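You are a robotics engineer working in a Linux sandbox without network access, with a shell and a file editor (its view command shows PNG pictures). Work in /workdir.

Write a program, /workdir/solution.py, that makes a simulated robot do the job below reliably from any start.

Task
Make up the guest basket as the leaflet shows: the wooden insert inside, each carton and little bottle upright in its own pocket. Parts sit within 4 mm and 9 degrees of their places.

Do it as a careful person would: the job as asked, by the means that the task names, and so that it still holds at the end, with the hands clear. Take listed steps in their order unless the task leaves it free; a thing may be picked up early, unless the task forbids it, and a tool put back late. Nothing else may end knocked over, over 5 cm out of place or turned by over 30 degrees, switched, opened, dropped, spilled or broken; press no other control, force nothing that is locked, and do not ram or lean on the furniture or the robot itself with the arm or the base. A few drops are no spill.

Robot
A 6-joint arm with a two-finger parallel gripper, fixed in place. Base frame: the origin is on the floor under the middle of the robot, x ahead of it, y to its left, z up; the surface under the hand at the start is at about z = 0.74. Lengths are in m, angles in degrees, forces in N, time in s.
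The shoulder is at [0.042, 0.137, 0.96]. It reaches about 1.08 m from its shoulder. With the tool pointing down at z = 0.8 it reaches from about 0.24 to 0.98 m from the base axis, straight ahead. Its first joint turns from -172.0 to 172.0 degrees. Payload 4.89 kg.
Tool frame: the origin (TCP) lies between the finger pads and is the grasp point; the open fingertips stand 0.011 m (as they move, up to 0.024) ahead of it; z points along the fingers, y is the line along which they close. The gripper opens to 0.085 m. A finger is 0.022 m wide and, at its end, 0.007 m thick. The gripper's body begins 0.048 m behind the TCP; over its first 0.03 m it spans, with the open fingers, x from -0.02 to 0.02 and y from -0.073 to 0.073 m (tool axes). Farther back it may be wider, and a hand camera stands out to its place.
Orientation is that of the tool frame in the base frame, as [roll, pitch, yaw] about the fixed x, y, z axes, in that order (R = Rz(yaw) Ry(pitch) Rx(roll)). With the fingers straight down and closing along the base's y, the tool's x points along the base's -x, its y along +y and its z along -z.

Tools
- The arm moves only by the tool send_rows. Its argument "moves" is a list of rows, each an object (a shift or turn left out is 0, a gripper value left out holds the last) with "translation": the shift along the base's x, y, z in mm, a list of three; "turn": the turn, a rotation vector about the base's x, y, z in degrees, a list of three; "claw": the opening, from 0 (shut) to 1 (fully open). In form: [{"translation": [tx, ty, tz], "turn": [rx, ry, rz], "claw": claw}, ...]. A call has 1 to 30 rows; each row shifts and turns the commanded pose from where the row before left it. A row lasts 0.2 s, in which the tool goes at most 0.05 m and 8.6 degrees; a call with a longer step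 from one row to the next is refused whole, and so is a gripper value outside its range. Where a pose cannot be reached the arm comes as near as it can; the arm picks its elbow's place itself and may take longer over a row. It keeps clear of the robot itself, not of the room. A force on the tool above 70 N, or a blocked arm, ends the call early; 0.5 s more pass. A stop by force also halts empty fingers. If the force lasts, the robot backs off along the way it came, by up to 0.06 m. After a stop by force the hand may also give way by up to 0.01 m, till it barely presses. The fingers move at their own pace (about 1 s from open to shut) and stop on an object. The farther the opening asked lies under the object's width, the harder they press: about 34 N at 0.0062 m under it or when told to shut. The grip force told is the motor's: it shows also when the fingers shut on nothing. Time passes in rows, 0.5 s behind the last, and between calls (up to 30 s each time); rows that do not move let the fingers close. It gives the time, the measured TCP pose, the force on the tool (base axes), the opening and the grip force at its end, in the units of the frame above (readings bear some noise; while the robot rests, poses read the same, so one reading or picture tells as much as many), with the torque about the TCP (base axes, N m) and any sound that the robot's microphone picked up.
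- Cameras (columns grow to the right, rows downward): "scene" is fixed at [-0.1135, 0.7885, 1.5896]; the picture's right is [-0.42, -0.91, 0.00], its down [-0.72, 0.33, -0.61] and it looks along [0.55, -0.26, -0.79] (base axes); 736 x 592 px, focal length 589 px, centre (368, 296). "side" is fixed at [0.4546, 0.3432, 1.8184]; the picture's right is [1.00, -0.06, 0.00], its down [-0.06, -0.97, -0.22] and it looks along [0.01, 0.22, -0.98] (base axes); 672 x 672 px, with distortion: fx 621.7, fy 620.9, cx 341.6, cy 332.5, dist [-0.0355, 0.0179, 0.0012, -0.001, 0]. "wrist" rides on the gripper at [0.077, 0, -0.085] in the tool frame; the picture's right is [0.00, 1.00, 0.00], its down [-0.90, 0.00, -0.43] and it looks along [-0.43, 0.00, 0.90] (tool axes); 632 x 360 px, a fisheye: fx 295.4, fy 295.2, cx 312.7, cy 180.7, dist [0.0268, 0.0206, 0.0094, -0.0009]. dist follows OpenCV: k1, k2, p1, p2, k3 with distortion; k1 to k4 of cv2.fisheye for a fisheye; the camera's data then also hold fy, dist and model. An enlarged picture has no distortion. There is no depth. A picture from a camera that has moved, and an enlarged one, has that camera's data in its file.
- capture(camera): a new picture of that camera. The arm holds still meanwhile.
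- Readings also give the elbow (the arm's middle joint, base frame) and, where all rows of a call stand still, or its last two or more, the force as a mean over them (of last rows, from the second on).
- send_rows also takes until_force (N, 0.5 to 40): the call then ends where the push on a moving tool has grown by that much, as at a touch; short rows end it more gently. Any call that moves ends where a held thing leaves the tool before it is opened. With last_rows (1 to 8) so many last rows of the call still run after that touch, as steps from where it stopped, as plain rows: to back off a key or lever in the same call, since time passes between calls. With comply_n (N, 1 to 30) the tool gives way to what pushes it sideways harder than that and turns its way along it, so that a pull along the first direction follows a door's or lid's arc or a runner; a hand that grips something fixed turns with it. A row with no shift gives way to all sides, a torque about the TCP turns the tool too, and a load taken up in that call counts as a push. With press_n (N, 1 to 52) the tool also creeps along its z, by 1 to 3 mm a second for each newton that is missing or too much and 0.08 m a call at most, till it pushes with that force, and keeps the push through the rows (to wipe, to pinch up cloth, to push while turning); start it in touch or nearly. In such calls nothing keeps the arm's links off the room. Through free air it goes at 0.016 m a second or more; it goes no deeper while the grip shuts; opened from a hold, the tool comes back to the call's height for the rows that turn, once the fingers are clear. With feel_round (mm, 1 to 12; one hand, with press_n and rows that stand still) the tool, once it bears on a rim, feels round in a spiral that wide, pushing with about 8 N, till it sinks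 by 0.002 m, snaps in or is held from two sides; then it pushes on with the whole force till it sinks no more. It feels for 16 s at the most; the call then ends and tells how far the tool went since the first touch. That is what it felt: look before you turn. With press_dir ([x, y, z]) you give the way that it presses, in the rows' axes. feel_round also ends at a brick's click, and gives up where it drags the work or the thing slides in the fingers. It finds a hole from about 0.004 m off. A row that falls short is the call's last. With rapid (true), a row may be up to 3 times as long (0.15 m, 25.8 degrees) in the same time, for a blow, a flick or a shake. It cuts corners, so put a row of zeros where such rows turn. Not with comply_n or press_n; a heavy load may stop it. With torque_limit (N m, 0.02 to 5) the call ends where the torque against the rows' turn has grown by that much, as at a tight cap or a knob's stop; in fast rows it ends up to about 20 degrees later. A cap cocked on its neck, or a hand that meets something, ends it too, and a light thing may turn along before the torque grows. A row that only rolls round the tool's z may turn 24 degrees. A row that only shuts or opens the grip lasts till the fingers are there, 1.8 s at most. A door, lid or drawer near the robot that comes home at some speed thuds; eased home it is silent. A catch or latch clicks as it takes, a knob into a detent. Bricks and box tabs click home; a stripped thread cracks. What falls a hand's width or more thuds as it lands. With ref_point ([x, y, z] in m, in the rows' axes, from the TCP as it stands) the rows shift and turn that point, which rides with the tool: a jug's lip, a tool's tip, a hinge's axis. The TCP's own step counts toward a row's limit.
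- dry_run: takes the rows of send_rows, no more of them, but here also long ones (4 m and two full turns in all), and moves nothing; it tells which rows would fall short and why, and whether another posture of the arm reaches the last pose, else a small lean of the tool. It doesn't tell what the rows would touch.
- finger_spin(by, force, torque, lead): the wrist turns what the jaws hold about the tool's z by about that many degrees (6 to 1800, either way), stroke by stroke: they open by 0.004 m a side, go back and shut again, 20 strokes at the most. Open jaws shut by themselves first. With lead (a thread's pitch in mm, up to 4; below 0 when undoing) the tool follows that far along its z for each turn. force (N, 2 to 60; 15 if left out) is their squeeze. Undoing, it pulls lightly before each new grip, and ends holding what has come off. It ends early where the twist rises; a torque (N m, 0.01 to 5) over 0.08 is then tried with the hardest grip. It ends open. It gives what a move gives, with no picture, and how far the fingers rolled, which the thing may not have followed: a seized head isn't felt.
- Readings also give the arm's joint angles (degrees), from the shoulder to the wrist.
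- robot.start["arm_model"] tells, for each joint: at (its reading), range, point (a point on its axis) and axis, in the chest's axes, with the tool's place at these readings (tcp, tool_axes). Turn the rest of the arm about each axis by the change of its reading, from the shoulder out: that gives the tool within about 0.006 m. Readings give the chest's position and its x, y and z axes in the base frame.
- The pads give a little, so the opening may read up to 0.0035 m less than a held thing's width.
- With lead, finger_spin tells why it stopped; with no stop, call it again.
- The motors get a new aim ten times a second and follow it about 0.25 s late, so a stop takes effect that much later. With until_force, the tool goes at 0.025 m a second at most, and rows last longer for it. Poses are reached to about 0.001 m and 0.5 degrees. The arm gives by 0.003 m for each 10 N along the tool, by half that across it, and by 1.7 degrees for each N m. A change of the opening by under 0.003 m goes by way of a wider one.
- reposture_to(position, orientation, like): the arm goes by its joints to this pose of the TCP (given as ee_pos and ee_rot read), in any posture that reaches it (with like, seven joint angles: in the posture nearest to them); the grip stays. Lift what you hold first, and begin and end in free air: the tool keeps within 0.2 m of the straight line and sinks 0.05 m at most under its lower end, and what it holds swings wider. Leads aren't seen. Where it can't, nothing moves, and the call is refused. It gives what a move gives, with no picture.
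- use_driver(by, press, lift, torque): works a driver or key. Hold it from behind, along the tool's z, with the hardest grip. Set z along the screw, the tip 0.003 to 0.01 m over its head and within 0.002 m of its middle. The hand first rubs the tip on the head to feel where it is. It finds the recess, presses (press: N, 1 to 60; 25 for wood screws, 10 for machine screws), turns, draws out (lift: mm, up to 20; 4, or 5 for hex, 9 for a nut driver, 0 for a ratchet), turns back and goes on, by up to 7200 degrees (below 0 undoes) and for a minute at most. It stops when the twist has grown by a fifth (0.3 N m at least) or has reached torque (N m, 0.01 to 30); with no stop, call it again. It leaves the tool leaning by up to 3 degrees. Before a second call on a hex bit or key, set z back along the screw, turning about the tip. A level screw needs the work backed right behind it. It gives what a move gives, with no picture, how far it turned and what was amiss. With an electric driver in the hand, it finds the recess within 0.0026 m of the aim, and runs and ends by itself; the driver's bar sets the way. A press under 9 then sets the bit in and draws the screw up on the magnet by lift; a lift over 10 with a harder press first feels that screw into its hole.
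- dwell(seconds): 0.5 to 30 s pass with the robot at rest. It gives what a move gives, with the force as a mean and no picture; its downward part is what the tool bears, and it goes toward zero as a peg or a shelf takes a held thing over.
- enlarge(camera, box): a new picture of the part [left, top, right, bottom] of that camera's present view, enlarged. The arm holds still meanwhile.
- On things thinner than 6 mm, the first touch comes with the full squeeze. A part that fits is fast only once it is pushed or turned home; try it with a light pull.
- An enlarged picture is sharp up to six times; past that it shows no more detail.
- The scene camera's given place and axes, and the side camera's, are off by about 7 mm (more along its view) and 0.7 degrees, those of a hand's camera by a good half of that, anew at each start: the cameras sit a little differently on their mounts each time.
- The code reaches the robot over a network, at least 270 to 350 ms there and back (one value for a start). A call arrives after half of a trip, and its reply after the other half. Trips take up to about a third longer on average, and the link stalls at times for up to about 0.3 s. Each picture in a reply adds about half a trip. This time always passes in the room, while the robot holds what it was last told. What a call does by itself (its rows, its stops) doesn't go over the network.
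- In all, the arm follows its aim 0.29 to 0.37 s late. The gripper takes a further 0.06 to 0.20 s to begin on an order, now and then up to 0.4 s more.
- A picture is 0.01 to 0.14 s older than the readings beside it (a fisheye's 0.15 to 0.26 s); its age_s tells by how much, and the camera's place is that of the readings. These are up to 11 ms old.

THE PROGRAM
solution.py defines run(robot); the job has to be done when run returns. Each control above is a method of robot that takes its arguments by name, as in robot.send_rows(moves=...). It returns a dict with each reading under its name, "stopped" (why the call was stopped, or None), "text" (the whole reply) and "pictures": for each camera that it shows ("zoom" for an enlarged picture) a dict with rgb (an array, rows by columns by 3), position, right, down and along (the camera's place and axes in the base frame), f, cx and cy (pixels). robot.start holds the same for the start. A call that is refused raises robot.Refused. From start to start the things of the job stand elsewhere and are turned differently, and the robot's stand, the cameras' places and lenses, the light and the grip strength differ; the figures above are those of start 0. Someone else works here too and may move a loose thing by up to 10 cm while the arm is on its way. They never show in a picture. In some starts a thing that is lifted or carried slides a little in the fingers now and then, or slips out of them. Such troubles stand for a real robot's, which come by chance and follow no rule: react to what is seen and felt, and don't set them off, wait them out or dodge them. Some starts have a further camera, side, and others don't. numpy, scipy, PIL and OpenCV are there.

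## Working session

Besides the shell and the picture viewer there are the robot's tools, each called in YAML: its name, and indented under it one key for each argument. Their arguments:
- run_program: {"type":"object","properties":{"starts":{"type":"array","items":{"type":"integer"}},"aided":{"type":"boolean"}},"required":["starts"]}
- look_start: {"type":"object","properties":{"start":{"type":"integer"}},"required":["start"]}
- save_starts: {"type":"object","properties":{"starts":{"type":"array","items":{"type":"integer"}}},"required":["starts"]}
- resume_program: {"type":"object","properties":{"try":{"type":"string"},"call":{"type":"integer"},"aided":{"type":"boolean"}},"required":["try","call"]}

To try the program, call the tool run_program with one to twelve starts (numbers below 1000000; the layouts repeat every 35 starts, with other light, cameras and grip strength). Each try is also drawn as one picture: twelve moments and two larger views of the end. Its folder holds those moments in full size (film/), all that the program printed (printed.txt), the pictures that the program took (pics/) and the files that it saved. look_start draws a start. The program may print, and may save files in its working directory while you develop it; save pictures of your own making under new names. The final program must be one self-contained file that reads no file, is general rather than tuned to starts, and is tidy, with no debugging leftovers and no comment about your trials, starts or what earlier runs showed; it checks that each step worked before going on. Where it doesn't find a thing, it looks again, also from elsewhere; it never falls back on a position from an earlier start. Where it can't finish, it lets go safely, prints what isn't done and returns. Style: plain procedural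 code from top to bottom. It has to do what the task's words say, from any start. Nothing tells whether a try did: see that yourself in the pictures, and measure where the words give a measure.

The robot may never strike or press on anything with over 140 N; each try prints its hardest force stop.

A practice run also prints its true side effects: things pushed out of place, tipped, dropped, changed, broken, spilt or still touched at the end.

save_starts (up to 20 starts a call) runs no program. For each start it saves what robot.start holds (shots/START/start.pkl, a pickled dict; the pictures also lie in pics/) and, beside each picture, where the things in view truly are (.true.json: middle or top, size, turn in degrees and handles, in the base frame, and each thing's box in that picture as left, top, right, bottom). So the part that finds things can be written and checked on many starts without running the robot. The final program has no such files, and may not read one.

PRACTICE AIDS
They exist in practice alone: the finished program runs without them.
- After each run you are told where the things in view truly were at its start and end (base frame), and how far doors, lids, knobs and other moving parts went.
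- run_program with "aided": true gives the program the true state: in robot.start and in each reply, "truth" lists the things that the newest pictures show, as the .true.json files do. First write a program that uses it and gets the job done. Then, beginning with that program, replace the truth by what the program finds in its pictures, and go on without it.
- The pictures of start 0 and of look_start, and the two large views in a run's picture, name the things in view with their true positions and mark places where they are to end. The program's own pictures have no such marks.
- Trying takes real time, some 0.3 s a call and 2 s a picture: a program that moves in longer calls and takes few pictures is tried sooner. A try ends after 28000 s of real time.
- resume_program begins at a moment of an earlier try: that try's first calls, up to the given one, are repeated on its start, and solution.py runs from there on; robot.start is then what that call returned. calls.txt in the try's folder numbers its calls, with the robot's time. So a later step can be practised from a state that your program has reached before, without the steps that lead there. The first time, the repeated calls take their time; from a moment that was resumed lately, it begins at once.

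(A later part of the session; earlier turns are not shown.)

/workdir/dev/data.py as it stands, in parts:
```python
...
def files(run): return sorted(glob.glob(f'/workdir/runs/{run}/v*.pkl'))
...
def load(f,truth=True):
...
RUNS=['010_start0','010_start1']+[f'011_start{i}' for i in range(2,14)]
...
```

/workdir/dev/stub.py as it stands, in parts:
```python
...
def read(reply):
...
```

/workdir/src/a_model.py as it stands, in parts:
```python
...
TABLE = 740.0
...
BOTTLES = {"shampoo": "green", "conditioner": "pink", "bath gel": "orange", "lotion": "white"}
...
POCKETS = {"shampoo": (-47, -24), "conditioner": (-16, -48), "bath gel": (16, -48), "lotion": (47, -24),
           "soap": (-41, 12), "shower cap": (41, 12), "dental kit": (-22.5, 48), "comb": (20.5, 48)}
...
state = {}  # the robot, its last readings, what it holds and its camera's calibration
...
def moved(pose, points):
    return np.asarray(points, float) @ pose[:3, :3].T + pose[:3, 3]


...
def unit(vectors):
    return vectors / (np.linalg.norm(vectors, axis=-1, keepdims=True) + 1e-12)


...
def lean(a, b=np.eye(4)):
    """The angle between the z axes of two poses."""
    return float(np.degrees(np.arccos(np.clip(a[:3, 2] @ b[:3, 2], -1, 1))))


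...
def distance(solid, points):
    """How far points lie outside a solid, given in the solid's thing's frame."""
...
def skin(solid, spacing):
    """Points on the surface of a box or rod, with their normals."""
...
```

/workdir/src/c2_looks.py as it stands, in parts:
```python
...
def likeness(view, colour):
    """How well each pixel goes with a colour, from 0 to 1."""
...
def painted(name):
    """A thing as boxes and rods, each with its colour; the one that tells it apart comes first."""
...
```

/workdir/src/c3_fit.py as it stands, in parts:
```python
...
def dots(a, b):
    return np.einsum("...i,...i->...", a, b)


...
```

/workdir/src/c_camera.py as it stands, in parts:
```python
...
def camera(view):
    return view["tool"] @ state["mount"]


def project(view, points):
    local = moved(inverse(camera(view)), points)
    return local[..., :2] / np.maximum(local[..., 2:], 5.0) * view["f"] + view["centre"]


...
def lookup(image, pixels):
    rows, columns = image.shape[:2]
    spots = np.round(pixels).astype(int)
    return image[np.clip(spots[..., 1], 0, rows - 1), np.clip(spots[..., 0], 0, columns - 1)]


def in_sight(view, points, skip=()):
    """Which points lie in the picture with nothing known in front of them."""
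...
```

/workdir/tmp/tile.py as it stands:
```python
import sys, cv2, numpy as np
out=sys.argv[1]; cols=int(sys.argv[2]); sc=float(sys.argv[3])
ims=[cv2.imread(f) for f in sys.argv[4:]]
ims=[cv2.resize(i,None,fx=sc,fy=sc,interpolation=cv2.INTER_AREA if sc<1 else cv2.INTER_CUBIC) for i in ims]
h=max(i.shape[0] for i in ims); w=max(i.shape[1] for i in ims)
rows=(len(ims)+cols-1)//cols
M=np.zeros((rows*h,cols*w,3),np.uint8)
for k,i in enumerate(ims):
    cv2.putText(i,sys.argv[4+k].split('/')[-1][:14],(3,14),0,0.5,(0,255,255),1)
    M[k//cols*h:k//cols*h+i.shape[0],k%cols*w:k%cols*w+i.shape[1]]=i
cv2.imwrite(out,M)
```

```bash
cd /workdir; cat src/c2_looks.py src/c3_fit.py
```

```text
# ---------------------------------------------------------------- what things look like

# Each colour as logarithms against the table's white: its range of brightness, its palest and its
# deepest tint (red over green, green over blue), and how far a tint may stray from those.
COLOURS = {
    "white": (-1.0, 0.5, 0.0, 0.0, 0.03, 0.07, 0.05), "dark": (-4.0, -1.15, 0.0, -0.02, 0.22, 0.27, 0.09),
    "cream": (-0.8, 0.2, 0.035, 0.13, 0.06, 0.22, 0.035), "blue": (-1.8, -0.2, -0.2, -0.25, -0.4, -0.5, 0.12),
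    "teal": (-2.0, -0.3, -0.35, 0.0, -0.9, 0.03, 0.12), "red": (-1.9, -0.3, 0.5, 0.12, 0.9, 0.28, 0.11),
    "green": (-2.2, -0.5, -0.06, 0.3, -0.22, 0.9, 0.1), "pink": (-1.9, -0.2, 0.28, -0.05, 0.52, -0.15, 0.09),
    "orange": (-2.0, -0.3, 0.28, 0.45, 0.38, 1.05, 0.06), "wood": (-1.4, -0.3, 0.14, 0.17, 0.21, 0.33, 0.05),
    "cane": (-1.6, -0.2, 0.17, 0.42, 0.28, 1.0, 0.07), "handle": (-1.2, -0.1, 0.1, 0.24, 0.18, 0.52, 0.05),
    "print": (-4.0, -0.55, 0.0, 0.0, 0.2, 0.3, 0.2)}
DOTS = {"green": (-26.35, -13.4, -64.65, -32.9), "pink": (-9.3, -28.0, -22.95, -68.9),
        "orange": (9.3, -28.0, 22.95, -68.9), "white": (26.35, -13.4, 64.65, -32.9)}
DRAWINGS = [(-150, 193, 30), (-50, 193, 30), (50, 193, 30), (149, 193, 30), (-27, 58, 36), (125, 65, 52)]


def tones(rgb):
    logs = np.log(cv2.GaussianBlur(rgb.astype(np.float32), (0, 0), 0.8) + 6)
    dimmest = logs.min(axis=2)
    low, high = np.percentile(dimmest, (88, 97))
    logs -= np.median(logs[(dimmest >= low) & (dimmest <= high)], axis=0)
    return np.dstack([logs.mean(axis=2), logs[..., 0] - logs[..., 1], logs[..., 1] - logs[..., 2]])


def likeness(view, colour):
    """How well each pixel goes with a colour, from 0 to 1."""
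    if colour not in view:
        low, high, *tints, stray = COLOURS[colour]
        light, tint = view["tones"][..., 0], view["tones"][..., 1:] - np.float32(tints[:2])
        deeper = np.float32(tints[2:]) - np.float32(tints[:2])
        tint -= np.clip(tint @ deeper / (deeper @ deeper), 0, 1)[..., None] * deeper
        off = (tint ** 2).sum(axis=2) / stray ** 2 + (light - np.clip(light, low, high)) ** 2 / 0.3 ** 2
        view[colour] = (1 / (1 + off ** 2)).astype(np.float16)
    return view[colour]


@lru_cache(None)
def painted(name):
    """A thing as boxes and rods, each with its colour; the one that tells it apart comes first."""
    if name in BOTTLES:
        parts = [(rod(12.1, (0.4, 39.3)), BOTTLES[name]), (rod(11.6, (39.3, 55)), "dark")]
        return parts[::-1] if BOTTLES[name] == "white" else parts
    if name in CARTONS:
        colour, width, depth, height = CARTONS[name]
        section = (-width / 2, width / 2), (-depth / 2, depth / 2)
        return [(block(*section, (height - BAND, height)), colour), (block(*section, (0, height - BAND)), "dark")]
    if name == "insert":
        return [(rod(79, (0, INSERT_TOP)), "wood")]
    if name == "basket":
        return [(("rod", frame((107.2 * s, 4.5 * s, 82), (0, 0, -8.2)) @ frame(turn=(90, 0, 0)),
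                  np.array([7, 7, 36.9])), "handle") for s in (-1, 1)]
    return [(solids(name)[0], "white")]


def edge(points, face, beyond, outward, along):
    """Rows for points on an edge, which shows where its face is seen and the face beyond it is not."""
    return np.stack(np.broadcast_arrays(points, face, beyond, outward, along), axis=-2).reshape(-1, 5, 3)


def crease(points, face, beyond):
    face, beyond = np.broadcast_arrays(face, beyond)
    return edge(points, face, beyond, unit(face + beyond), unit(np.cross(face, beyond)))


def stripe(points, face, outward):
    return edge(points, face, -np.asarray(face), outward, np.cross(face, outward))


def flanks(centres, first, second, radius, facets):
    """The edges of a round bar, as those of one with many facets."""
    def normal(angles):
        return first[:, None] * np.cos(angles)[:, None] + second[:, None] * np.sin(angles)[:, None]

    angles, half = np.arange(facets) * 2 * np.pi / facets, np.pi / facets
    points = centres[:, None] + radius * normal(angles)
    return np.vstack([crease(points, normal(angles + s), normal(angles - s)) for s in (-half, half)])


def spaced(half, spacing):
    count = max(2, round(2 * half / spacing))
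    return ((np.arange(count) + 0.5) / count * 2 - 1)[:, None] * half


def edges_of(solid, spacing, facets):
    kind, pose, half = solid
    x, y, z = axes = np.eye(3)
    rows = []
    if kind == "box":
        for i, j, k in permutations(range(3)):
            for face, beyond in product((axes[i], -axes[i]), (axes[j], -axes[j])):
                rows.append(crease((face + beyond) * half + spaced(half[k], spacing) * axes[k], face, beyond))
    else:
        ring = circle(max(10, round(2 * np.pi * half[0] / spacing)))
        for end in (z, -z):
            rows += [crease(ring * half[0] + end * half, *pair) for pair in ((end, ring), (ring, end))]
        rows.append(flanks(spaced(half[2], spacing) * z, x[None], y[None], half[0], facets))
    rows = np.vstack(rows) @ pose[:3, :3].T
    rows[:, 0] += pose[:3, 3]
    return rows


@lru_cache(None)
def edges(name, fine):
    """All of a thing's edges, as (colour on their inner side, rows)."""
    spacing = (2.5 if fine else 7) * max(1, extent(name) / 60) ** 0.6
    facets, up, found = 32 if fine else 8, np.array([0, 0, 1.0]), []
    for solid, colour in painted(name):
        rows = edges_of(solid, spacing, facets)
        for other, _ in painted(name):
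            if other is not solid:
                rows = rows[distance(other, rows[:, 0] + rows[:, 1] - rows[:, 2]) > 0]
                joined = distance(other, rows[:, 0] - rows[:, 1] + rows[:, 2]) < 0
                rows[joined] = stripe(rows[joined, 0], rows[joined, 1], rows[joined, 2])
        found.append((colour, rows))
    ring = circle(16 if fine else 4)
    if name == "insert":
        for colour, (x, y, outer_x, outer_y) in DOTS.items():
            found.append((colour, np.vstack([stripe(ring * 5.5 + (x, y, INSERT_TOP), up, ring),
                                             stripe(ring * 4.5 + (outer_x, outer_y, INSERT_TOP), up, ring)])))
    if name == "basket":
        ring = circle(120 if fine else 32)
        rows = flanks(ring * 104.5 + 58 * up, ring, up[None], 5.5, facets // 2 + 4)
        found = [("handle", np.vstack([rows for _, rows in found])),
                 ("cane", rows[np.hypot(rows[:, 0, 0], rows[:, 0, 1]) > 106])]
    if name == "leaflet":
        board, ring = frame(turn=(LEAFLET_SLOPE, 0, 0))[:3, :3], circle(8)
        rows = [stripe(ring * radius + (x, y, 1), up, ring) for x, y, radius in DRAWINGS]
        found = found if fine else [("print", np.vstack(rows) @ board.T)] + found
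    return found


# ---------------------------------------------------------------- fitting a thing's edges to pictures

def dots(a, b):
    return np.einsum("...i,...i->...", a, b)


def sampled(image, pixels):
    return cv2.remap(image, pixels.astype(np.float32), None, cv2.INTER_LINEAR, borderMode=cv2.BORDER_REPLICATE)


def edges_seen(name, pose, view, reach):
    """For each point of a thing's edges that should show, the likeliest edges in the picture near it."""
    groups = edges(name, True)
    rows = np.vstack([rows for _, rows in groups]) @ pose[:3, :3].T
    group = np.concatenate([np.full(len(rows), index) for index, (_, rows) in enumerate(groups)])
    rows[:, 0] += pose[:3, 3]
    sight = unit(camera(view)[:3, 3] - rows[:, 0])
    used = (dots(sight, rows[:, 1]) > 0) & (dots(sight, rows[:, 2]) <= 0) & (np.abs(dots(sight, rows[:, 4])) < 0.96)
    used &= np.abs(dots(sight, rows[:, 3])) < 0.97
    used[used] = in_sight(view, rows[used, 0], skip=() if name == "insert" else (name,))
    if used.sum() < 4:
        return None
    points, outward, along, group = rows[used, 0], rows[used, 3], rows[used, 4], group[used]
    pixels = project(view, points)
    along = unit(project(view, points + 0.1 * along) - pixels)
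    across = along[:, ::-1] * (1, -1)
    across *= np.sign(dots(across, project(view, points + 0.1 * outward) - pixels))[:, None]
    local = moved(inverse(camera(view)), points)
    scale = view["f"] / local[:, 2]

    steps = np.arange(-1, 2 * int(min(34, reach * np.median(scale) + 5)) + 2)
    steps = steps - steps.mean()
    lines = pixels[:, None] + across[:, None] * steps[:, None]
    profile = sum(sampled(view["soft"], lines + along[:, None] * side) for side in (-1.5, 0, 1.5)) / 3
    slope = np.linalg.norm(profile[:, 2:] - profile[:, :-2], axis=2)
    before, here, after = slope[:, :-2], slope[:, 1:-1], slope[:, 2:]
    offsets = steps[2:-2] + np.clip((after - before) / (2 * (2 * here - before - after) + 1e-6), -0.5, 0.5)
    contrast = here / (np.linalg.norm(profile[:, 2:-2], axis=2) + 30)
    inside, outside = np.zeros((2, *here.shape))
    for index, (colour, _) in enumerate(groups):
        mine = group == index
        inside[mine] = lookup(likeness(view, colour), lines[mine, 2:-2] - 2.5 * across[mine, None])
        outside[mine] = lookup(likeness(view, colour), lines[mine, 2:-2] + 2.5 * across[mine, None])
    weights = (here > before) & (here >= after) & (lookup(view["clear"], lines[:, 2:-2]) > 0)
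    weights = weights * contrast ** 2 / (contrast ** 2 + 0.07 ** 2) * (0.12 + 0.88 * inside) * (1 - 0.65 * outside)
    best = np.argsort(-weights, axis=1)[:, :4]
    rate = np.c_[across, -dots(across, local[:, :2]) / local[:, 2]] * scale[:, None]
    return {"points": points, "local": local, "rate": rate, "world rate": rate @ camera(view)[:3, :3].T,
            "scale": scale, "group": group, "offsets": np.take_along_axis(offsets, best, 1),
            "weights": np.take_along_axis(weights, best, 1)}


def fit(name, pose, views, pivot, spread, reach=4.0, mount_spread=(0,) * 6):
    """Move a thing till its edges lie on those in the pictures. Gives the pose and the edges found there.

    The spreads tell how far it, and the camera on its mount, may be off: along and about the pivot's axes.
    """
    spreads, total = np.array([*spread, *mount_spread], float), np.zeros(12)
    for blur in (reach, reach / 2, reach / 4, 0.3, 0):
        seen = [found for found in (edges_seen(name, pose, view, 2 * blur) for view in views) if found]
        if not seen:
            return pose, None
        seen = {key: np.concatenate([found[key] for found in seen]) for key in seen[0]}
        if not blur:
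            return pose, seen
        rate, arm = seen["world rate"] @ pivot[:3, :3], moved(inverse(pivot), seen["points"])
        slopes = np.c_[rate, np.radians(np.cross(arm, rate)),
                       -seen["rate"], -np.radians(np.cross(seen["local"], seen["rate"]))] * spreads
        step = np.zeros(12)
        for width in np.geomspace(blur, blur / 2, 6):
            sigma = np.hypot(width * seen["scale"], 0.7)[:, None]
            odds = seen["weights"] * np.exp(-((seen["offsets"] - (slopes @ step)[:, None]) / sigma) ** 2 / 2)
            odds /= (odds.sum(axis=1, keepdims=True) + 0.06) * 3 * sigma ** 2
            normal = (slopes * odds.sum(axis=1)[:, None]).T @ slopes + np.eye(12)
            step = np.linalg.solve(normal, slopes.T @ (odds * seen["offsets"]).sum(axis=1) - total)
        total += step
        step *= spreads
        pose = pivot @ frame(step[:3], step[3:6]) @ inverse(pivot) @ pose
        state["mount"] = state["mount"] @ frame(step[6:9], step[9:])


def support(seen):
    """The share of a thing's edges that the pictures bear out."""
    if seen is None:
        return 0.0
    near = np.abs(seen["offsets"]) < 1 + 0.5 * seen["scale"][:, None]
    return float(np.minimum((seen["weights"] * near).max(axis=1) / 0.3, 1).mean())
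```

```bash
cd /workdir; cat src/d_plan.py src/f_task.py
```

```text
# ---------------------------------------------------------------- choosing a grasp

PICK_PLAYS, PLACE_PLAYS = (13, 7), (8, 3.5)  # how much wider than a thing the fingers may stand


@lru_cache(None)
def grasps(name):
    """Ways to hold a thing: (cost, width, the tool's pose in the thing's frame), cheapest first."""
    if name == "insert":
        sides = [(0, 19.0, frame((0, 12, 0), (0, 0, spin))) for spin in range(0, 360, 15)]
        levels, reaches = [(0, 55)], [(0, 9), (0.5, 6)]
    elif name in BOTTLES:
        sides = [(0, 23.6, frame())]
        levels, reaches = [(0, 46), (1, 36), (2, 26)], [(0, 9), (0.3, 5), (1, 1)]
    else:
        _, width, depth, height = CARTONS[name]
        offsets = (0,) if is_long(name) else (0, -7, 7, -14, 14)
        sides = [(abs(x) / 20, depth, frame((x, 0, 0))) for x in offsets] + [(1, width, frame(turn=(0, 0, 90)))]
        levels = [(0, height - 10), (0.5, height - 22), (2, height / 2)]
        if is_long(name):
            levels = [(0, height - 22), (0.3, height - 36), (0.6, height - 50), (1, height - 10), (2, height / 2)]
        reaches = [(0, 9), (0.3, 6), (0.6, 1.5), (0.8, -1.8)]
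    found = []
    for side_cost, width, side in sides:
        for tilt in (0, 15, 30, 45, 60, 75, 90, 135, -15, -30, -45, -90):
            for level_cost, level in levels:
                for reach_cost, reach in reaches:
                    grasp = side @ frame((0, 0, level), (0, -tilt, 0)) @ DOWN @ frame((0, 0, reach - fingertip(width)))
                    found.append((side_cost + level_cost + reach_cost + abs(tilt) / 20 + (tilt < 0), width, grasp))
    return sorted(found, key=lambda way: way[0])


@lru_cache(None)
def symmetries(name):
    period = 360 if name == "insert" else 15 if name in BOTTLES else 180
    return [frame(turn=(0, 0, spin)) for spin in range(0, 360, period)]


def hand_fit(name, pose, tool, width, plays):
    """How well the hand goes down to a thing at this pose: (cost, opening, the wrist's roll), or None."""
    if tool[2, 2] > -0.45 or not reachable(tool) or not reachable(raised(tool, 110)):
        return None
    angles = joints(tool)
    strain = abs(angles[5]) / 150 + max(0, 35 - angles[2]) / 20 + max(0, abs(angles[4] - 90) - 45) / 15
    for rank, play in enumerate(plays):
        points, margins = robot_points(tool, width + play, width)
        if (points[:, 2] - margins).min() < TABLE + 1.2 or gap_to(name, pose, points, margins) < 1.0:
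            return None
        room = gap(points, margins, skip=(name,))
        if room > 1.0:
            return strain + rank + max(0, 9 - room) / 3, width + play, angles[5]
    return None


def hand_fits(name, pose, index, plays, known):
    """The fits of one grasp to a thing at this pose, over the thing's symmetries."""
    key = (pose.tobytes(), index, plays)
    if key not in known:
        _, width, grasp = grasps(name)[index]
        fits = [(hand_fit(name, pose, pose @ spin @ grasp, width, plays), spin) for spin in symmetries(name)]
        known[key] = [(*fit, spin) for fit, spin in fits if fit]
    return known[key]


def plan_move(name, start, goals, known, limit=np.inf):
    """The best grasp that takes a thing from its start to one of the goals, given as (cost, pose)."""
    best = None
    for index, (grasp_cost, width, grasp) in enumerate(grasps(name)):
        for goal_cost, goal in goals:
            if grasp_cost + goal_cost >= limit or not hand_fits(name, start, index, PICK_PLAYS, known):
                continue
            for place_cost, release, end_roll, end_spin in hand_fits(name, goal, index, PLACE_PLAYS, known):
                for pick_cost, opening, roll, spin in hand_fits(name, start, index, PICK_PLAYS, known):
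                    cost = grasp_cost + goal_cost + pick_cost + place_cost + abs(roll - end_roll) / 300
                    if cost < limit:
                        limit = cost
                        best = {"grasp": spin @ grasp, "goal": goal @ end_spin @ inverse(spin), "width": width,
                                "opening": opening, "release": release, "cost": cost}
    return best


def home_base(name):
    return world["basket" if name == "insert" else "insert"]


def home(name):
    if name == "insert":
        return raised(world["basket"], BASKET_FLOOR)
    return world["insert"] @ frame((*POCKETS[name], POCKET_FLOOR))


def home_goals(name):
    """The poses in which a thing may be set down in its place."""
    pose = home(name)
    if name == "insert":
        away = unit(pose[:3, 3] * (1, 1, 0))
        turned = [pose @ frame(turn=(0, 0, spin)) for spin in (0, 180)]
        return [(2 * (1 - goal[:3, 1] @ away), goal) for goal in turned]
    goals = [(0, pose)]
    if is_long(name):
        # Leant outward within its pocket's play, a long carton leaves room for a finger beside its neighbour.
        outward = np.sign(POCKETS[name][0])
        goals.append((1.5, pose @ frame((0, 0, 11), (0, 3.5 * outward, 0)) @ frame((0, 0, -10))))
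    return goals


def resting(name):
    """The ways in which a thing can rest on a level surface, with its middle over the origin."""
    if name not in POCKETS:
        return [frame()]
    half = solids(name)[0][2]
    poses = [frame(), frame((0, half[2], half[1]), (90, 0, 0))]
    if name in CARTONS:
        poses.append(frame((-half[2], 0, half[0]), (0, 90, 0)))
    return poses + [frame((0, 0, 2 * half[2]), (180, 0, 0))]


def free_spots(name):
    """Places on the table, among those where things stood, that are roomy and in easy reach."""
    outline = cv2.convexHull(np.array(state["ground"], np.float32))
    here = middle(name, world[name])
    spots = []
    for x in np.arange(outline[..., 0].min(), outline[..., 0].max(), 30):
        for y in np.arange(outline[..., 1].min(), outline[..., 1].max(), 30):
            out = np.hypot(x - AXIS[0], y)
            if cv2.pointPolygonTest(outline, (float(x), float(y)), False) < 0 or not 420 < out < 830:
                continue
            spot = np.array([x, y, TABLE + 30])
            room = min(min(distance(solid, moved(inverse(pose), [spot]))[0] for solid in solids(other))
                       for other, pose in world.items() if other != name)
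            if room > extent(name) + 15:
                spots.append((size(spot - here) / 4 - min(room - extent(name), 90), x, y))
    chosen = []
    for _, x, y in sorted(spots):
        if all(np.hypot(x - a, y - b) > 80 for a, b in chosen):
            chosen.append((x, y))
    return chosen[:5]


def plan_detour(name, known):
    """A move to a free place on the table from which the thing can be taken home."""
    for rest in resting(name)[1:2] if is_long(name) else resting(name)[:2]:
        for x, y in free_spots(name):
            goals = []
            for spin in (0,) if name in BOTTLES and lean(rest) < 1 else range(0, 360, 30):
                goal = frame((x, y, TABLE), (0, 0, heading((x - AXIS[0], y)) + spin)) @ rest
                onward = plan_move(name, goal, home_goals(name), known, limit=12)
                if onward and gap(moved(goal, hull(name)), skip=(name,)) > 15:
                    goals.append((onward["cost"], goal))
            plan = plan_move(name, world[name], goals, known)
            if plan:
                return plan
    return None


# ---------------------------------------------------------------- the job

def survey(robot):
    scene = robot.start["pictures"]["scene"]
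    eye, along = np.array(scene["position"]) * 1000, np.array(scene["along"])
    centre = heading(eye + along * (TABLE - eye[2]) / along[2] - AXIS)
    side = np.sign(wrapped(heading(state["tool"][:3, 3] - AXIS) - centre)) or 1
    views = []
    for index, swing in enumerate((30, 2, -26)[::int(side)]):
        for elevation in (72, 44)[::1 - 2 * (index % 2)]:
            eye = moved(frame((AXIS[0], 0, TABLE), (0, 0, centre + swing)), (500, 0, 540))
            if travel(aimed(eye, centre + swing, elevation, 0)):
                views.append(snap())
    find_all(views)


def in_place(name):
    if name not in world:
        return False
    off = size((middle(name, world[name]) - middle(name, home(name))))
    return off < 3.0 and lean(world[name]) < 4


def take(name, plan):
    """Look at a thing from right above its grasp, grip it and lift it. True if it is in the hand."""
    before = world[name]
    if not travel(raised(before @ plan["grasp"], 130 if is_long(name) else 95), plan["opening"]):
        return False
    if not observe(snap(), name) or size(middle(name, world[name]) - middle(name, before)) > 8:
        return False
    tool = world[name] @ plan["grasp"]
    follow([[raised(tool, 30)]], step=30)
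    settle(raised(tool, 30))
    if not feel(tool, 6):
        follow([[raised(state["tool"], 60)]])
        return False
    settle(tool)
    set_fingers(0)
    if not -4.5 < state["opening"] - plan["width"] < 2:
        set_fingers(plan["opening"])
        follow([[raised(state["tool"], 60)]])
        return False
    grip = inverse(state["tool"]) @ world.pop(name)
    state["held"], state["grip"], state["width"] = name, grip, plan["width"]
    return True


def still_held():
    if state["held"] and state["opening"] < state["width"] - 6:
        state["held"] = None
    return state["held"] is not None


def put(name, plan, at_home):
    base = "basket" if name == "insert" else "insert"
    relative = inverse(world[base]) @ plan["goal"]
    mouth = 62.0 if name == "insert" else INSERT_TOP - POCKET_FLOOR if at_home else 4.0
    for attempt in range(4):
        if at_home and is_long(name):
            view = look(insert_marks(), 330)
            if not still_held():
                return
            if view:
                observe(view, base)
        goal = world[base] @ relative if at_home else plan["goal"]
        arrived = travel(raised(goal @ inverse(state["grip"]), CARRY - goal[2, 3]))
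        if not still_held():
            return
        if not arrived:
            continue
        view = snap()
        observe_grip(view)
        if at_home and not is_long(name):
            observe(view, base)
        if at_home and size((world[base] @ relative - goal)[:3, 3]) > 8:
            continue
        goal = world[base] @ relative if at_home else plan["goal"]
        tool = goal @ inverse(state["grip"])
        follow([[shifted(tool, (0, 0, state["tool"][2, 3] - tool[2, 3]))], [raised(tool, mouth + 7)]], step=20)
        settle(raised(tool, mouth + 7), state["grip"][:3, 3])
        touched = not feel(raised(tool, -2.5), 4, step=3 if name != "insert" else 5)
        if not still_held():
            return
        short = (state["tool"] @ state["grip"])[2, 3] - goal[2, 3]
        note("put", name, touched, short, state["force"])
        if short < 3:
            break
        follow([[raised(state["tool"], mouth + 10 - short)]], step=20)
    world[name] = state["tool"] @ state["grip"]
    state["held"] = None
    set_fingers(plan["release"])
    follow([[raised(state["tool"], 40)]], step=14)
    follow([[raised(state["tool"], 60)]])
    view = look(moved(world[name], hull(name)[::9]), 430) if is_long(name) and at_home else snap()
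    observe(view, name)


def insert_marks():
    return moved(world["insert"], [(x, y, INSERT_TOP) for x in (-65, -25, -9, 9, 25, 65) for y in (-33, -13)] +
                 [(-23, -69, INSERT_TOP), (23, -69, INSERT_TOP)])


def deliver(name):
    for attempt in range(7):
        if name not in world:
            search(name)
        if name not in world:
            return False
        if in_place(name):
            return True
        known = {}
        plan = plan_move(name, world[name], home_goals(name), known)
        at_home = plan is not None
        plan = plan or plan_detour(name, known)
        if plan is None:
            return False
        note("plan", name, at_home, plan["cost"], lean(plan["grasp"], DOWN), plan["grasp"][:3, 3])
        if take(name, plan):
            put(name, plan, at_home)
    return in_place(name)


def run(robot):
    state.update(robot=robot, held=None)
    read(robot.start)
    survey(robot)
    state["ground"] = [middle(name, pose)[:2] for name, pose in world.items() if name != "leaflet"]
    calibrate()
    for name in sum(STEPS, []):
        if not deliver(name):
            print("not done:", name)
    tops = np.array([moved(world[n], (0, 0, 2 * solids(n)[0][2][2])) for n in POCKETS if n in world])
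    first = look(tops, 430)
    look(tops, 430, avoid=[first])
```

```bash
cd /workdir; cat dev/stub.py dev/data.py tmp/cal1.py
```

```text
import pickle, time
np.set_printoptions(precision=1, suppress=True, linewidth=200)
NAMES={'guest basket':'basket','wooden insert':'insert','guest soap carton':'soap','shower cap carton':'shower cap','dental kit carton':'dental kit','comb carton':'comb','guest shampoo miniature':'shampoo','guest conditioner miniature':'conditioner','guest bath gel miniature':'bath gel','guest lotion miniature':'lotion','leaflet':'leaflet'}
LOG={'n':0,'clock':0}
def note(*a): print('[%5.1f]'%LOG['clock'],*[round(float(x),2) if isinstance(x,float) else x for x in a])
def from_truth(t):
    n=NAMES[t['name']]; c=np.array(t['centre'])*1000; h=t['size'][2]*1000
    if n=='leaflet': return n,frame((c[0],c[1],TABLE),(0,0,t['yaw']))@frame((0,-96,0))
    if t['tilt']>45:
        p=frame(c,(0,0,t['yaw']))@frame(turn=(-90,0,0))@frame((0,0,-h/2)); return n,p
    return n,frame((c[0],c[1],t['foot_top_z'][0]*1000),(0,0,t['yaw']))
_read=read
def read(reply):
    LOG['clock']=reply['clock']; s=_read(reply)
    if s and 'as was asked' not in s: note('STOP',s,state['force'])
    for t in reply.get('truth') or []:
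        n=NAMES[t['name']]; c=np.array(t['centre'])*1000
        if n==state.get('held'):
            rel=moved(inverse(state['tool']),c); old=LOG.get('rel')
            if old is not None and old[0]==n and size(rel-old[1])>1.8: note('!! SLID',n,rel-old[1],'tilt',t['tilt'],'vs',lean(state['tool']@state['grip']),'opening',state['opening'])
            LOG['rel']=(n,rel); LOG.pop(n,None)
        else:
            if n in LOG and size(c-LOG[n])>2.5: note('!! MOVED',n,c-LOG[n],'tilt',t['tilt'],'hand at',state['tool'][:3,3]-LOG[n])
            LOG[n]=c
    if not state.get('held'): LOG.pop('rel',None)
    if 'sound' in reply['text'] or 'hear' in reply['text']: note('TEXT',reply['text'][-300:])
    return s
def snap(zoom=1):
    h=180//zoom
    r=state["robot"].enlarge(camera="wrist", box=[316-h,180-h,316+h,180+h]); p=r["pictures"]["zoom"]
    v=make_view(p); v['truth']={NAMES[t['name']]:t for t in r['truth']}
    import inspect
    tag=inspect.stack()[1].function
    if tag=='look': tag+='_'+inspect.stack()[2].function
    d={k:p[k] for k in p if k!='rgb'}; d.update(tool=state['tool'],opening=state['opening'],held=state['held'],grip=state.get('grip'),world=dict(world),truth=v['truth'],tag=tag,clock=LOG['clock'])
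    pickle.dump(d,open('v%03d.pkl'%LOG['n'],'wb')); cv2.imwrite('v%03d.png'%LOG['n'],p['rgb'][:,:,::-1]); LOG['n']+=1
    return v
def find_all(views):
    for v in views:
        for n,t in v['truth'].items(): world[n]=from_truth(t)[1]
    if 'leaflet' not in world:
        for t in state['robot'].start['truth']:
            if t['name']=='leaflet': world['leaflet']=from_truth(t)[1]
    note('found',len(world),'leaflet' in world)
def calibrate():
    views=[]
    for rg in (400,200,200,200,330):
        v=look(insert_marks(),rg,avoid=views)
        if v: views.append(v); observe(v,'insert')
        else: note('no view',rg)
def observe(view,name):
    for n,t in view['truth'].items():
        if n==state['held']: continue
        p=from_truth(t)[1]
        if n in world:
            d=size(middle(n,p)-middle(n,world[n]))
            if d>3: note('  seen',n,'moved' if d>3 else '',middle(n,p)-middle(n,world[n]),'tilt',t['tilt'],'yaw',t['yaw'],'z',t['foot_top_z'])
            if n in BOTTLES and t['tilt']<45: p[:3,:3]=frame(turn=(0,0,heading(world[n][:3,0])))[:3,:3]
        world[n]=p
    if name not in view['truth']: world.pop(name,None); note('  not seen',name)
    return name in view['truth']
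def observe_grip(view):
    n=state['held']; t=view['truth'].get(n)
    if t is None: note('  held not in truth'); return
    p=state['tool']@state['grip']; c=middle(n,p) if n!='insert' else moved(p,(0,0,33))
    d=np.array(t['centre'])*1000-c
    if size(d)>1.6 or abs(t['tilt']-lean(p))>1.2: note('  in hand',n,d,'tilt',t['tilt'],'vs',lean(p),'yaw',t['yaw'],'vs',heading(p[:3,0]),'opening',state['opening'])
    if size(d)>1.2: state['grip']=inverse(state['tool'])@shifted(p,d)
def search(name):
    note('search',name); survey(state['robot'])
import sys,glob,pickle,time,os,json
for f in ['a_model','b_motion','c_camera','c2_looks','c3_fit','c4_find','d_plan']:
    if os.path.exists(f'/workdir/src/{f}.py'): exec(compile(open(f'/workdir/src/{f}.py').read(),f,'exec'))
np.set_printoptions(precision=2, suppress=True, linewidth=200)
def note(*a): pass
def from_truth(n,t):
    c=np.array(t['centre'])*1000; h=t['size'][2]*1000
    if n=='leaflet': return frame((c[0],c[1],TABLE),(0,0,t['yaw']))@frame((0,-96,0))
    if t['tilt']==90 and is_long(n):
        c[2]=TABLE+CARTONS[n][2]/2; return frame(c,(0,0,t['yaw']))@frame(turn=(-90,0,0))@frame((0,0,-CARTONS[n][3]/2))
    if t['tilt']>1: return None
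    return frame((c[0],c[1],t['foot_top_z'][0]*1000),(0,0,t['yaw']))
def files(run): return sorted(glob.glob(f'/workdir/runs/{run}/v*.pkl'))
def meta(f): return pickle.load(open(f,'rb'))
def load(f,truth=True):
    d=meta(f); d['rgb']=cv2.imread(f[:-3]+'png')[:,:,::-1].copy()
    state.update(tool=d['tool'],opening=d['opening'],held=d['held'],grip=d['grip'])
    d['true']={n:from_truth(n,t) for n,t in d['truth'].items()}
    if truth:
        world.clear(); world.update(d['world'])
        world.update({n:p for n,p in d['true'].items() if p is not None and n!=d['held']})
    v=make_view(d); v['d']=d; v['rgb']=d['rgb']
    return v
def bright(rgb): return (255*(rgb[:,:,::-1]/255.)**.6).astype(np.uint8).copy()
def sheet(ims,cols,out='tmp/a.jpg',sc=1):
    ims=[cv2.resize(i,None,fx=sc,fy=sc,interpolation=cv2.INTER_AREA) for i in ims]
    while len(ims)%cols: ims.append(np.zeros_like(ims[0]))
    cv2.imwrite(out,np.vstack([np.hstack(ims[i:i+cols]) for i in range(0,len(ims),cols)]),[1,88])
RUNS=['010_start0','010_start1']+[f'011_start{i}' for i in range(2,14)]
def draw(v,name,pose,im=None,k=1):
    im=bright(v['rgb']) if im is None else im
    s=edges_seen(name,pose,v,0)
    if s:
        g=np.minimum((s['weights']*(np.abs(s['offsets'])<1+.5*s['scale'][:,None])).max(1)/.3,1)
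        for u,q in zip(project(v,s['points']),g): cv2.circle(im,tuple(int(round(x*16)) for x in u*k+(k-1)/2),16,(0,int(255*q),int(255*(1-q))),-1,cv2.LINE_AA,4)
    return im
def crop(v,name,pose,size_=300,pad=1.25):
    u=project(v,moved(pose,hull(name) if name not in('basket',) else circle(12)*125+(0,0,60))); c=(u.min(0)+u.max(0))/2; h=max(20,min(316,(u.max(0)-u.min(0)).max()/2*pad)); k=size_/2/h
    M=np.array([[k,0,size_/2-k*c[0]],[0,k,size_/2-k*c[1]]]); im=cv2.warpAffine(bright(v['rgb']),M,(size_,size_),flags=cv2.INTER_CUBIC)
    s=edges_seen(name,pose,v,0)
    if s:
        g=np.minimum((s['weights']*(np.abs(s['offsets'])<1+.5*s['scale'][:,None])).max(1)/.3,1)
        for p,q in zip(project(v,s['points'])@M[:,:2].T+M[:,2],g): cv2.circle(im,tuple(int(round(x*16)) for x in p),14,(0,int(255*q),int(255*(1-q))),-1,cv2.LINE_AA,4)
    return im
def label(im,t): cv2.putText(im,t,(3,13),0,0.42,(0,0,0),3); cv2.putText(im,t,(3,13),0,0.42,(0,255,255),1); return im
def offs(a,b):
    return np.r_[a[:3,3]-b[:3,3],turn_between(b,a)]
exec(open('dev/data.py').read())
ims=[]; M={}
for run in RUNS:
    state.pop('mount',None)
    F=[f for f in files(run)[:13] if meta(f)['tag'] in('calibrate','look_calibrate')]
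    V=[load(f) for f in F]; p0=V[-1]['d']['true']['insert']; V=[v for v in V if size((v['d']['true']['insert']-p0)[:3,3])<2]
    m0=state['mount'].copy(); t0=time.time()
    p,s=fit('insert',p0,V,p0,(5,5,0,0,0,3),8,(5,5,5,.5,.5,.5))
    m1=offs(inverse(m0)@state['mount'],np.eye(4))
    p,s=fit('insert',p,V,p,(5,5,0,0,0,3),1.5,(5,5,5,.5,.5,.5))
    near=np.abs(s['offsets'])<1.5; o=np.where(near,s['offsets'],np.nan); k=(s['weights']*near).argmax(1); o=o[np.arange(len(o)),k]
    print(run,len(V),'mount',offs(inverse(m0)@state['mount'],np.eye(4)),'chg %.2f'%np.abs(m1-offs(inverse(m0)@state['mount'],np.eye(4))).max(),'ins',offs(p,p0)[[0,1,5]],'sup %.2f rms %.2f'%(support(s),np.sqrt(np.nanmean(o**2))),'%.1fs'%(time.time()-t0))
    M[run]=state['mount']; ims.append(label(crop(V[-1],'insert',p),run))
pickle.dump(M,open('tmp/mounts.pkl','wb')); sheet(ims,5)
```

View /workdir/tmp/a.jpg

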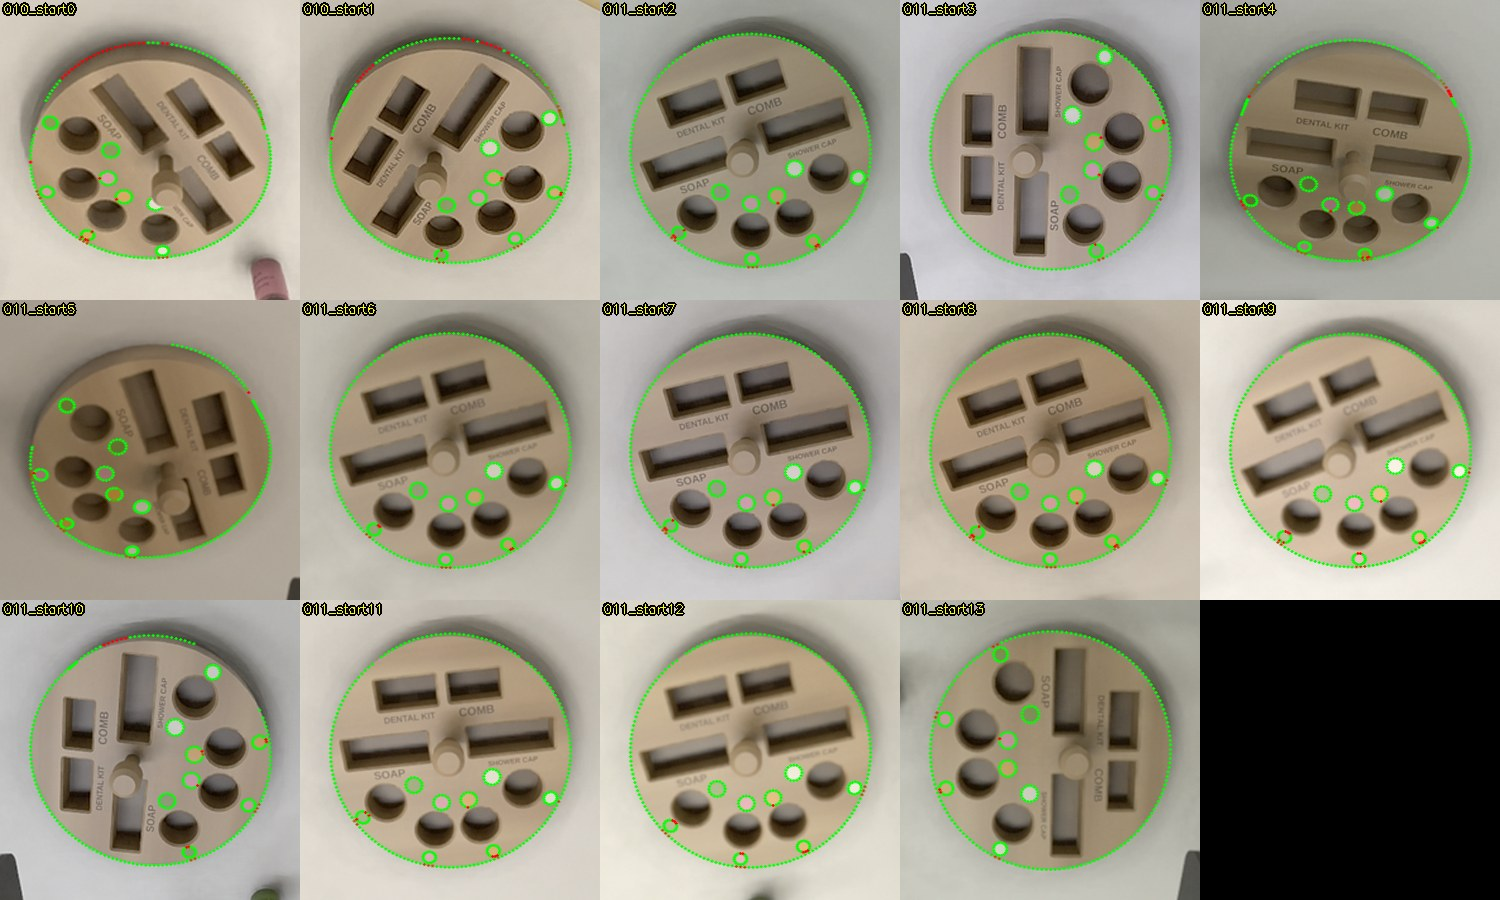

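View /workdir/start0/pics/000_scene.png

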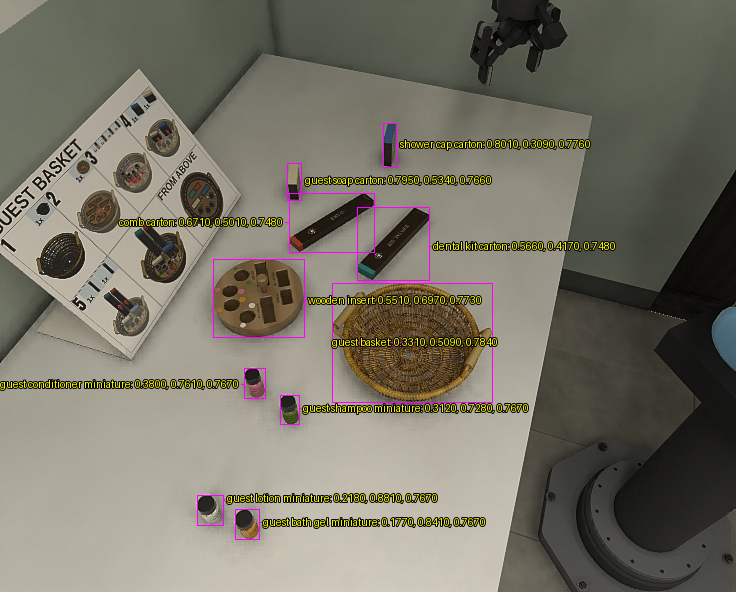

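```bash
cd /workdir; export OMP_NUM_THREADS=1 OPENBLAS_NUM_THREADS=1; python3 tmp/tile.py tmp/b.jpg 3 0.8 runs/011_start4/v00[0-5].png; ls runs/011_start4 | head -5; ls runs/011_start4/v*.png | wc -l; python3 -c "
import pickle
d=pickle.load(open('runs/011_start4/v001.pkl','rb'))
print(d.keys()); 
for n,t in d['truth'].items(): print(n,t)
"
```

```text
calls.txt
film
film.png
pics
printed.txt
42
dict_keys(['position', 'right', 'down', 'along', 'f', 'cx', 'cy', 'age_s', 'tool', 'opening', 'held', 'grip', 'world', 'truth', 'tag', 'clock'])
basket {'name': 'guest basket', 'centre': [0.304, 0.546, 0.784], 'size': [0.244, 0.221, 0.089], 'yaw': 138.0, 'tilt': 0, 'foot_top_z': [0.74, 0.829], 'handles': [[0.222, 0.615, 0.821], [0.386, 0.478, 0.821]]}
insert {'name': 'wooden insert', 'centre': [0.346, 0.908, 0.773], 'size': [0.158, 0.158, 0.066], 'yaw': 123.0, 'tilt': 0, 'foot_top_z': [0.74, 0.806]}
soap {'name': 'guest soap carton', 'centre': [0.658, 0.551, 0.766], 'size': [0.054, 0.018, 0.052], 'yaw': -120.0, 'tilt': 0, 'foot_top_z': [0.74, 0.792]}
shower cap {'name': 'shower cap carton', 'centre': [0.565, 0.636, 0.776], 'size': [0.054, 0.018, 0.072], 'yaw': 174.0, 'tilt': 0, 'foot_top_z': [0.74, 0.812]}
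dental kit {'name': 'dental kit carton', 'centre': [0.558, 0.387, 0.748], 'size': [0.036, 0.017, 0.192], 'yaw': 75.0, 'tilt': 90, 'foot_top_z': [0.74, 0.757]}
comb {'name': 'comb carton', 'centre': [0.6, 0.499, 0.748], 'size': [0.031, 0.016, 0.192], 'yaw': 41.0, 'tilt': 90, 'foot_top_z': [0.74, 0.756]}
shampoo {'name': 'guest shampoo miniature', 'centre': [0.604, 0.717, 0.767], 'size': [0.024, 0.024, 0.055], 'yaw': -141.0, 'tilt': 0, 'foot_top_z': [0.74, 0.795]}
conditioner {'name': 'guest conditioner miniature', 'centre': [0.148, 0.626, 0.767], 'size': [0.024, 0.024, 0.055], 'yaw': -131.0, 'tilt': 0, 'foot_top_z': [0.74, 0.795]}
bath gel {'name': 'guest bath gel miniature', 'centre': [0.111, 0.935, 0.767], 'size': [0.024, 0.024, 0.055], 'yaw': 9.0, 'tilt': 0, 'foot_top_z': [0.74, 0.795]}
lotion {'name': 'guest lotion miniature', 'centre': [0.3, 0.763, 0.767], 'size': [0.024, 0.024, 0.055], 'yaw': 180.0, 'tilt': 0, 'foot_top_z': [0.74, 0.795]}
```

View /workdir/tmp/b.jpg

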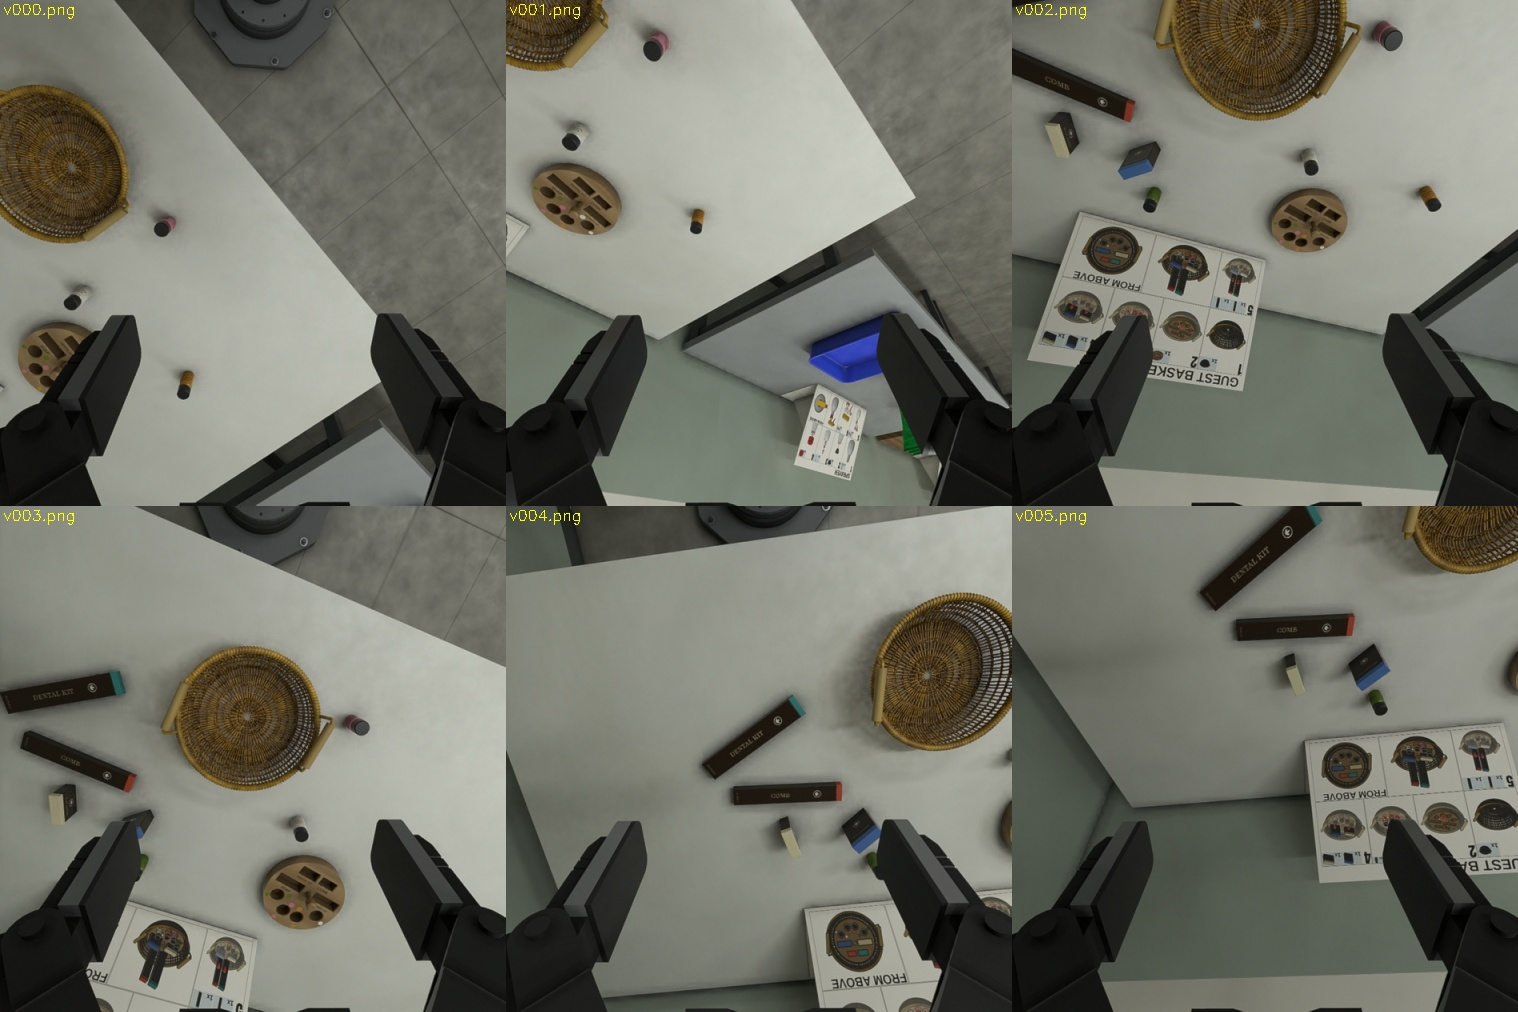

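```bash
cd /workdir; export OMP_NUM_THREADS=1 OPENBLAS_NUM_THREADS=1; cat > tmp/col1.py <<'E'
exec(open('dev/data.py').read())
M=pickle.load(open('tmp/mounts.pkl','rb'))
S={}
for run in RUNS:
    state['mount']=M[run]
    F=files(run)
    for f in F[:12]+F[12::2]:
        v=load(f)
        for n,p in v['d']['true'].items():
            if p is None or n in('leaflet',) or n==v['held']: continue
            for solid,col in painted(n):
                pts,nor=skin(solid,3)
                k,ps,h=solid; loc=(pts-ps[:3,3])@ps[:3,:3]
                inner=np.sort(h-np.abs(loc),1)[:,1]>2.5 if k=='box' else ((h[2]-np.abs(loc[:,2])>3)|(np.hypot(loc[:,0],loc[:,1])<h[0]-3))
                pts,nor=pts[inner],nor[inner]
                for o,_ in painted(n):
                    if o is not solid: ok=distance(o,pts)>1; pts,nor=pts[ok],nor[ok]
                pts=moved(p,pts); nor=nor@p[:3,:3].T
                ok=dots(unit(camera(v)[:3,3]-pts),nor)>0.45
                if n in POCKETS and p[2,3]>TABLE+5 and lean(p)<1: ok&=pts[:,2]>TABLE+35
                pts=pts[ok]
                if len(pts)<5: continue
                if len(pts)>150: pts=pts[np.random.choice(len(pts),150,False)]
                pts=pts[in_sight(v,pts,skip=(n,))]
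                if len(pts)<5: continue
                key=col+('_cap' if col=='dark' and n in BOTTLES else '')
                u=project(v,pts)
                S.setdefault(key,[]).append((run,f,np.median(lookup(v['tones'],u),0),float(lookup(likeness(v,col),u).mean())))
pickle.dump(S,open('tmp/cols.pkl','wb'))
for k,L in S.items():
    a=np.array([x[2] for x in L]); l=np.array([x[3] for x in L])
    print(k,len(L),'pct',np.percentile(a,(1,10,50,90,99),axis=0).T.round(2).tolist(),'like',np.percentile(l,(1,5,25,50)).round(2))
E
timeout 550 python3 -u tmp/col1.py
```

```text
handle 394 pct [[-1.14, -0.9, -0.64, -0.47, -0.37], [0.13, 0.14, 0.16, 0.17, 0.19], [0.34, 0.38, 0.44, 0.47, 0.52]] like [0.59 0.72 0.88 0.95]
wood 303 pct [[-1.3, -1.09, -0.84, -0.71, -0.57], [0.15, 0.17, 0.19, 0.21, 0.21], [0.17, 0.22, 0.29, 0.32, 0.34]] like [0.51 0.6  0.68 0.72]
cream 140 pct [[-0.43, -0.34, -0.16, -0.04, 0.0], [0.03, 0.03, 0.04, 0.05, 0.05], [0.11, 0.13, 0.15, 0.17, 0.18]] like [0.78 0.89 0.99 1.  ]
dark 460 pct [[-2.22, -1.99, -1.79, -1.53, -1.31], [0.04, 0.07, 0.17, 0.21, 0.25], [0.03, 0.09, 0.2, 0.26, 0.35]] like [0.41 0.64 0.91 0.95]
blue 111 pct [[-1.01, -0.89, -0.76, -0.56, -0.45], [-0.37, -0.35, -0.33, -0.31, -0.21], [-0.45, -0.44, -0.42, -0.41, -0.34]] like [0.91 0.95 1.   1.  ]
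teal 175 pct [[-1.45, -1.16, -0.84, -0.66, -0.5], [-0.89, -0.84, -0.75, -0.59, -0.48], [-0.02, -0.01, 0.0, 0.02, 0.07]] like [0.78 0.91 1.   1.  ]
red 170 pct [[-1.42, -1.28, -0.96, -0.73, -0.55], [0.6, 0.73, 0.81, 0.85, 0.88], [0.11, 0.18, 0.24, 0.29, 0.3]] like [0.61 0.91 0.98 1.  ]
green 80 pct [[-2.34, -1.96, -1.44, -1.29, -1.16], [-0.21, -0.19, -0.16, -0.08, -0.01], [0.46, 0.54, 0.71, 1.1, 1.26]] like [0.01 0.02 0.9  0.99]
dark_cap 750 pct [[-1.92, -1.75, -1.5, -0.94, -0.61], [-0.02, -0.01, 0.0, 0.02, 0.11], [-0.06, -0.04, -0.0, 0.04, 0.13]] like [0.09 0.37 0.88 0.98]
pink 85 pct [[-2.1, -1.43, -0.96, -0.81, -0.72], [0.39, 0.43, 0.48, 0.56, 0.68], [-0.16, -0.14, -0.11, -0.07, 0.18]] like [0.   0.12 0.93 0.99]
orange 81 pct [[-2.12, -1.7, -1.2, -1.03, -0.88], [0.29, 0.33, 0.35, 0.42, 0.49], [0.53, 0.69, 0.83, 1.05, 1.45]] like [0.02 0.07 0.91 0.97]
white 98 pct [[-0.97, -0.83, -0.61, -0.46, -0.3], [0.02, 0.02, 0.03, 0.04, 0.07], [0.05, 0.06, 0.08, 0.1, 0.12]] like [0.36 0.64 0.93 0.98]
```

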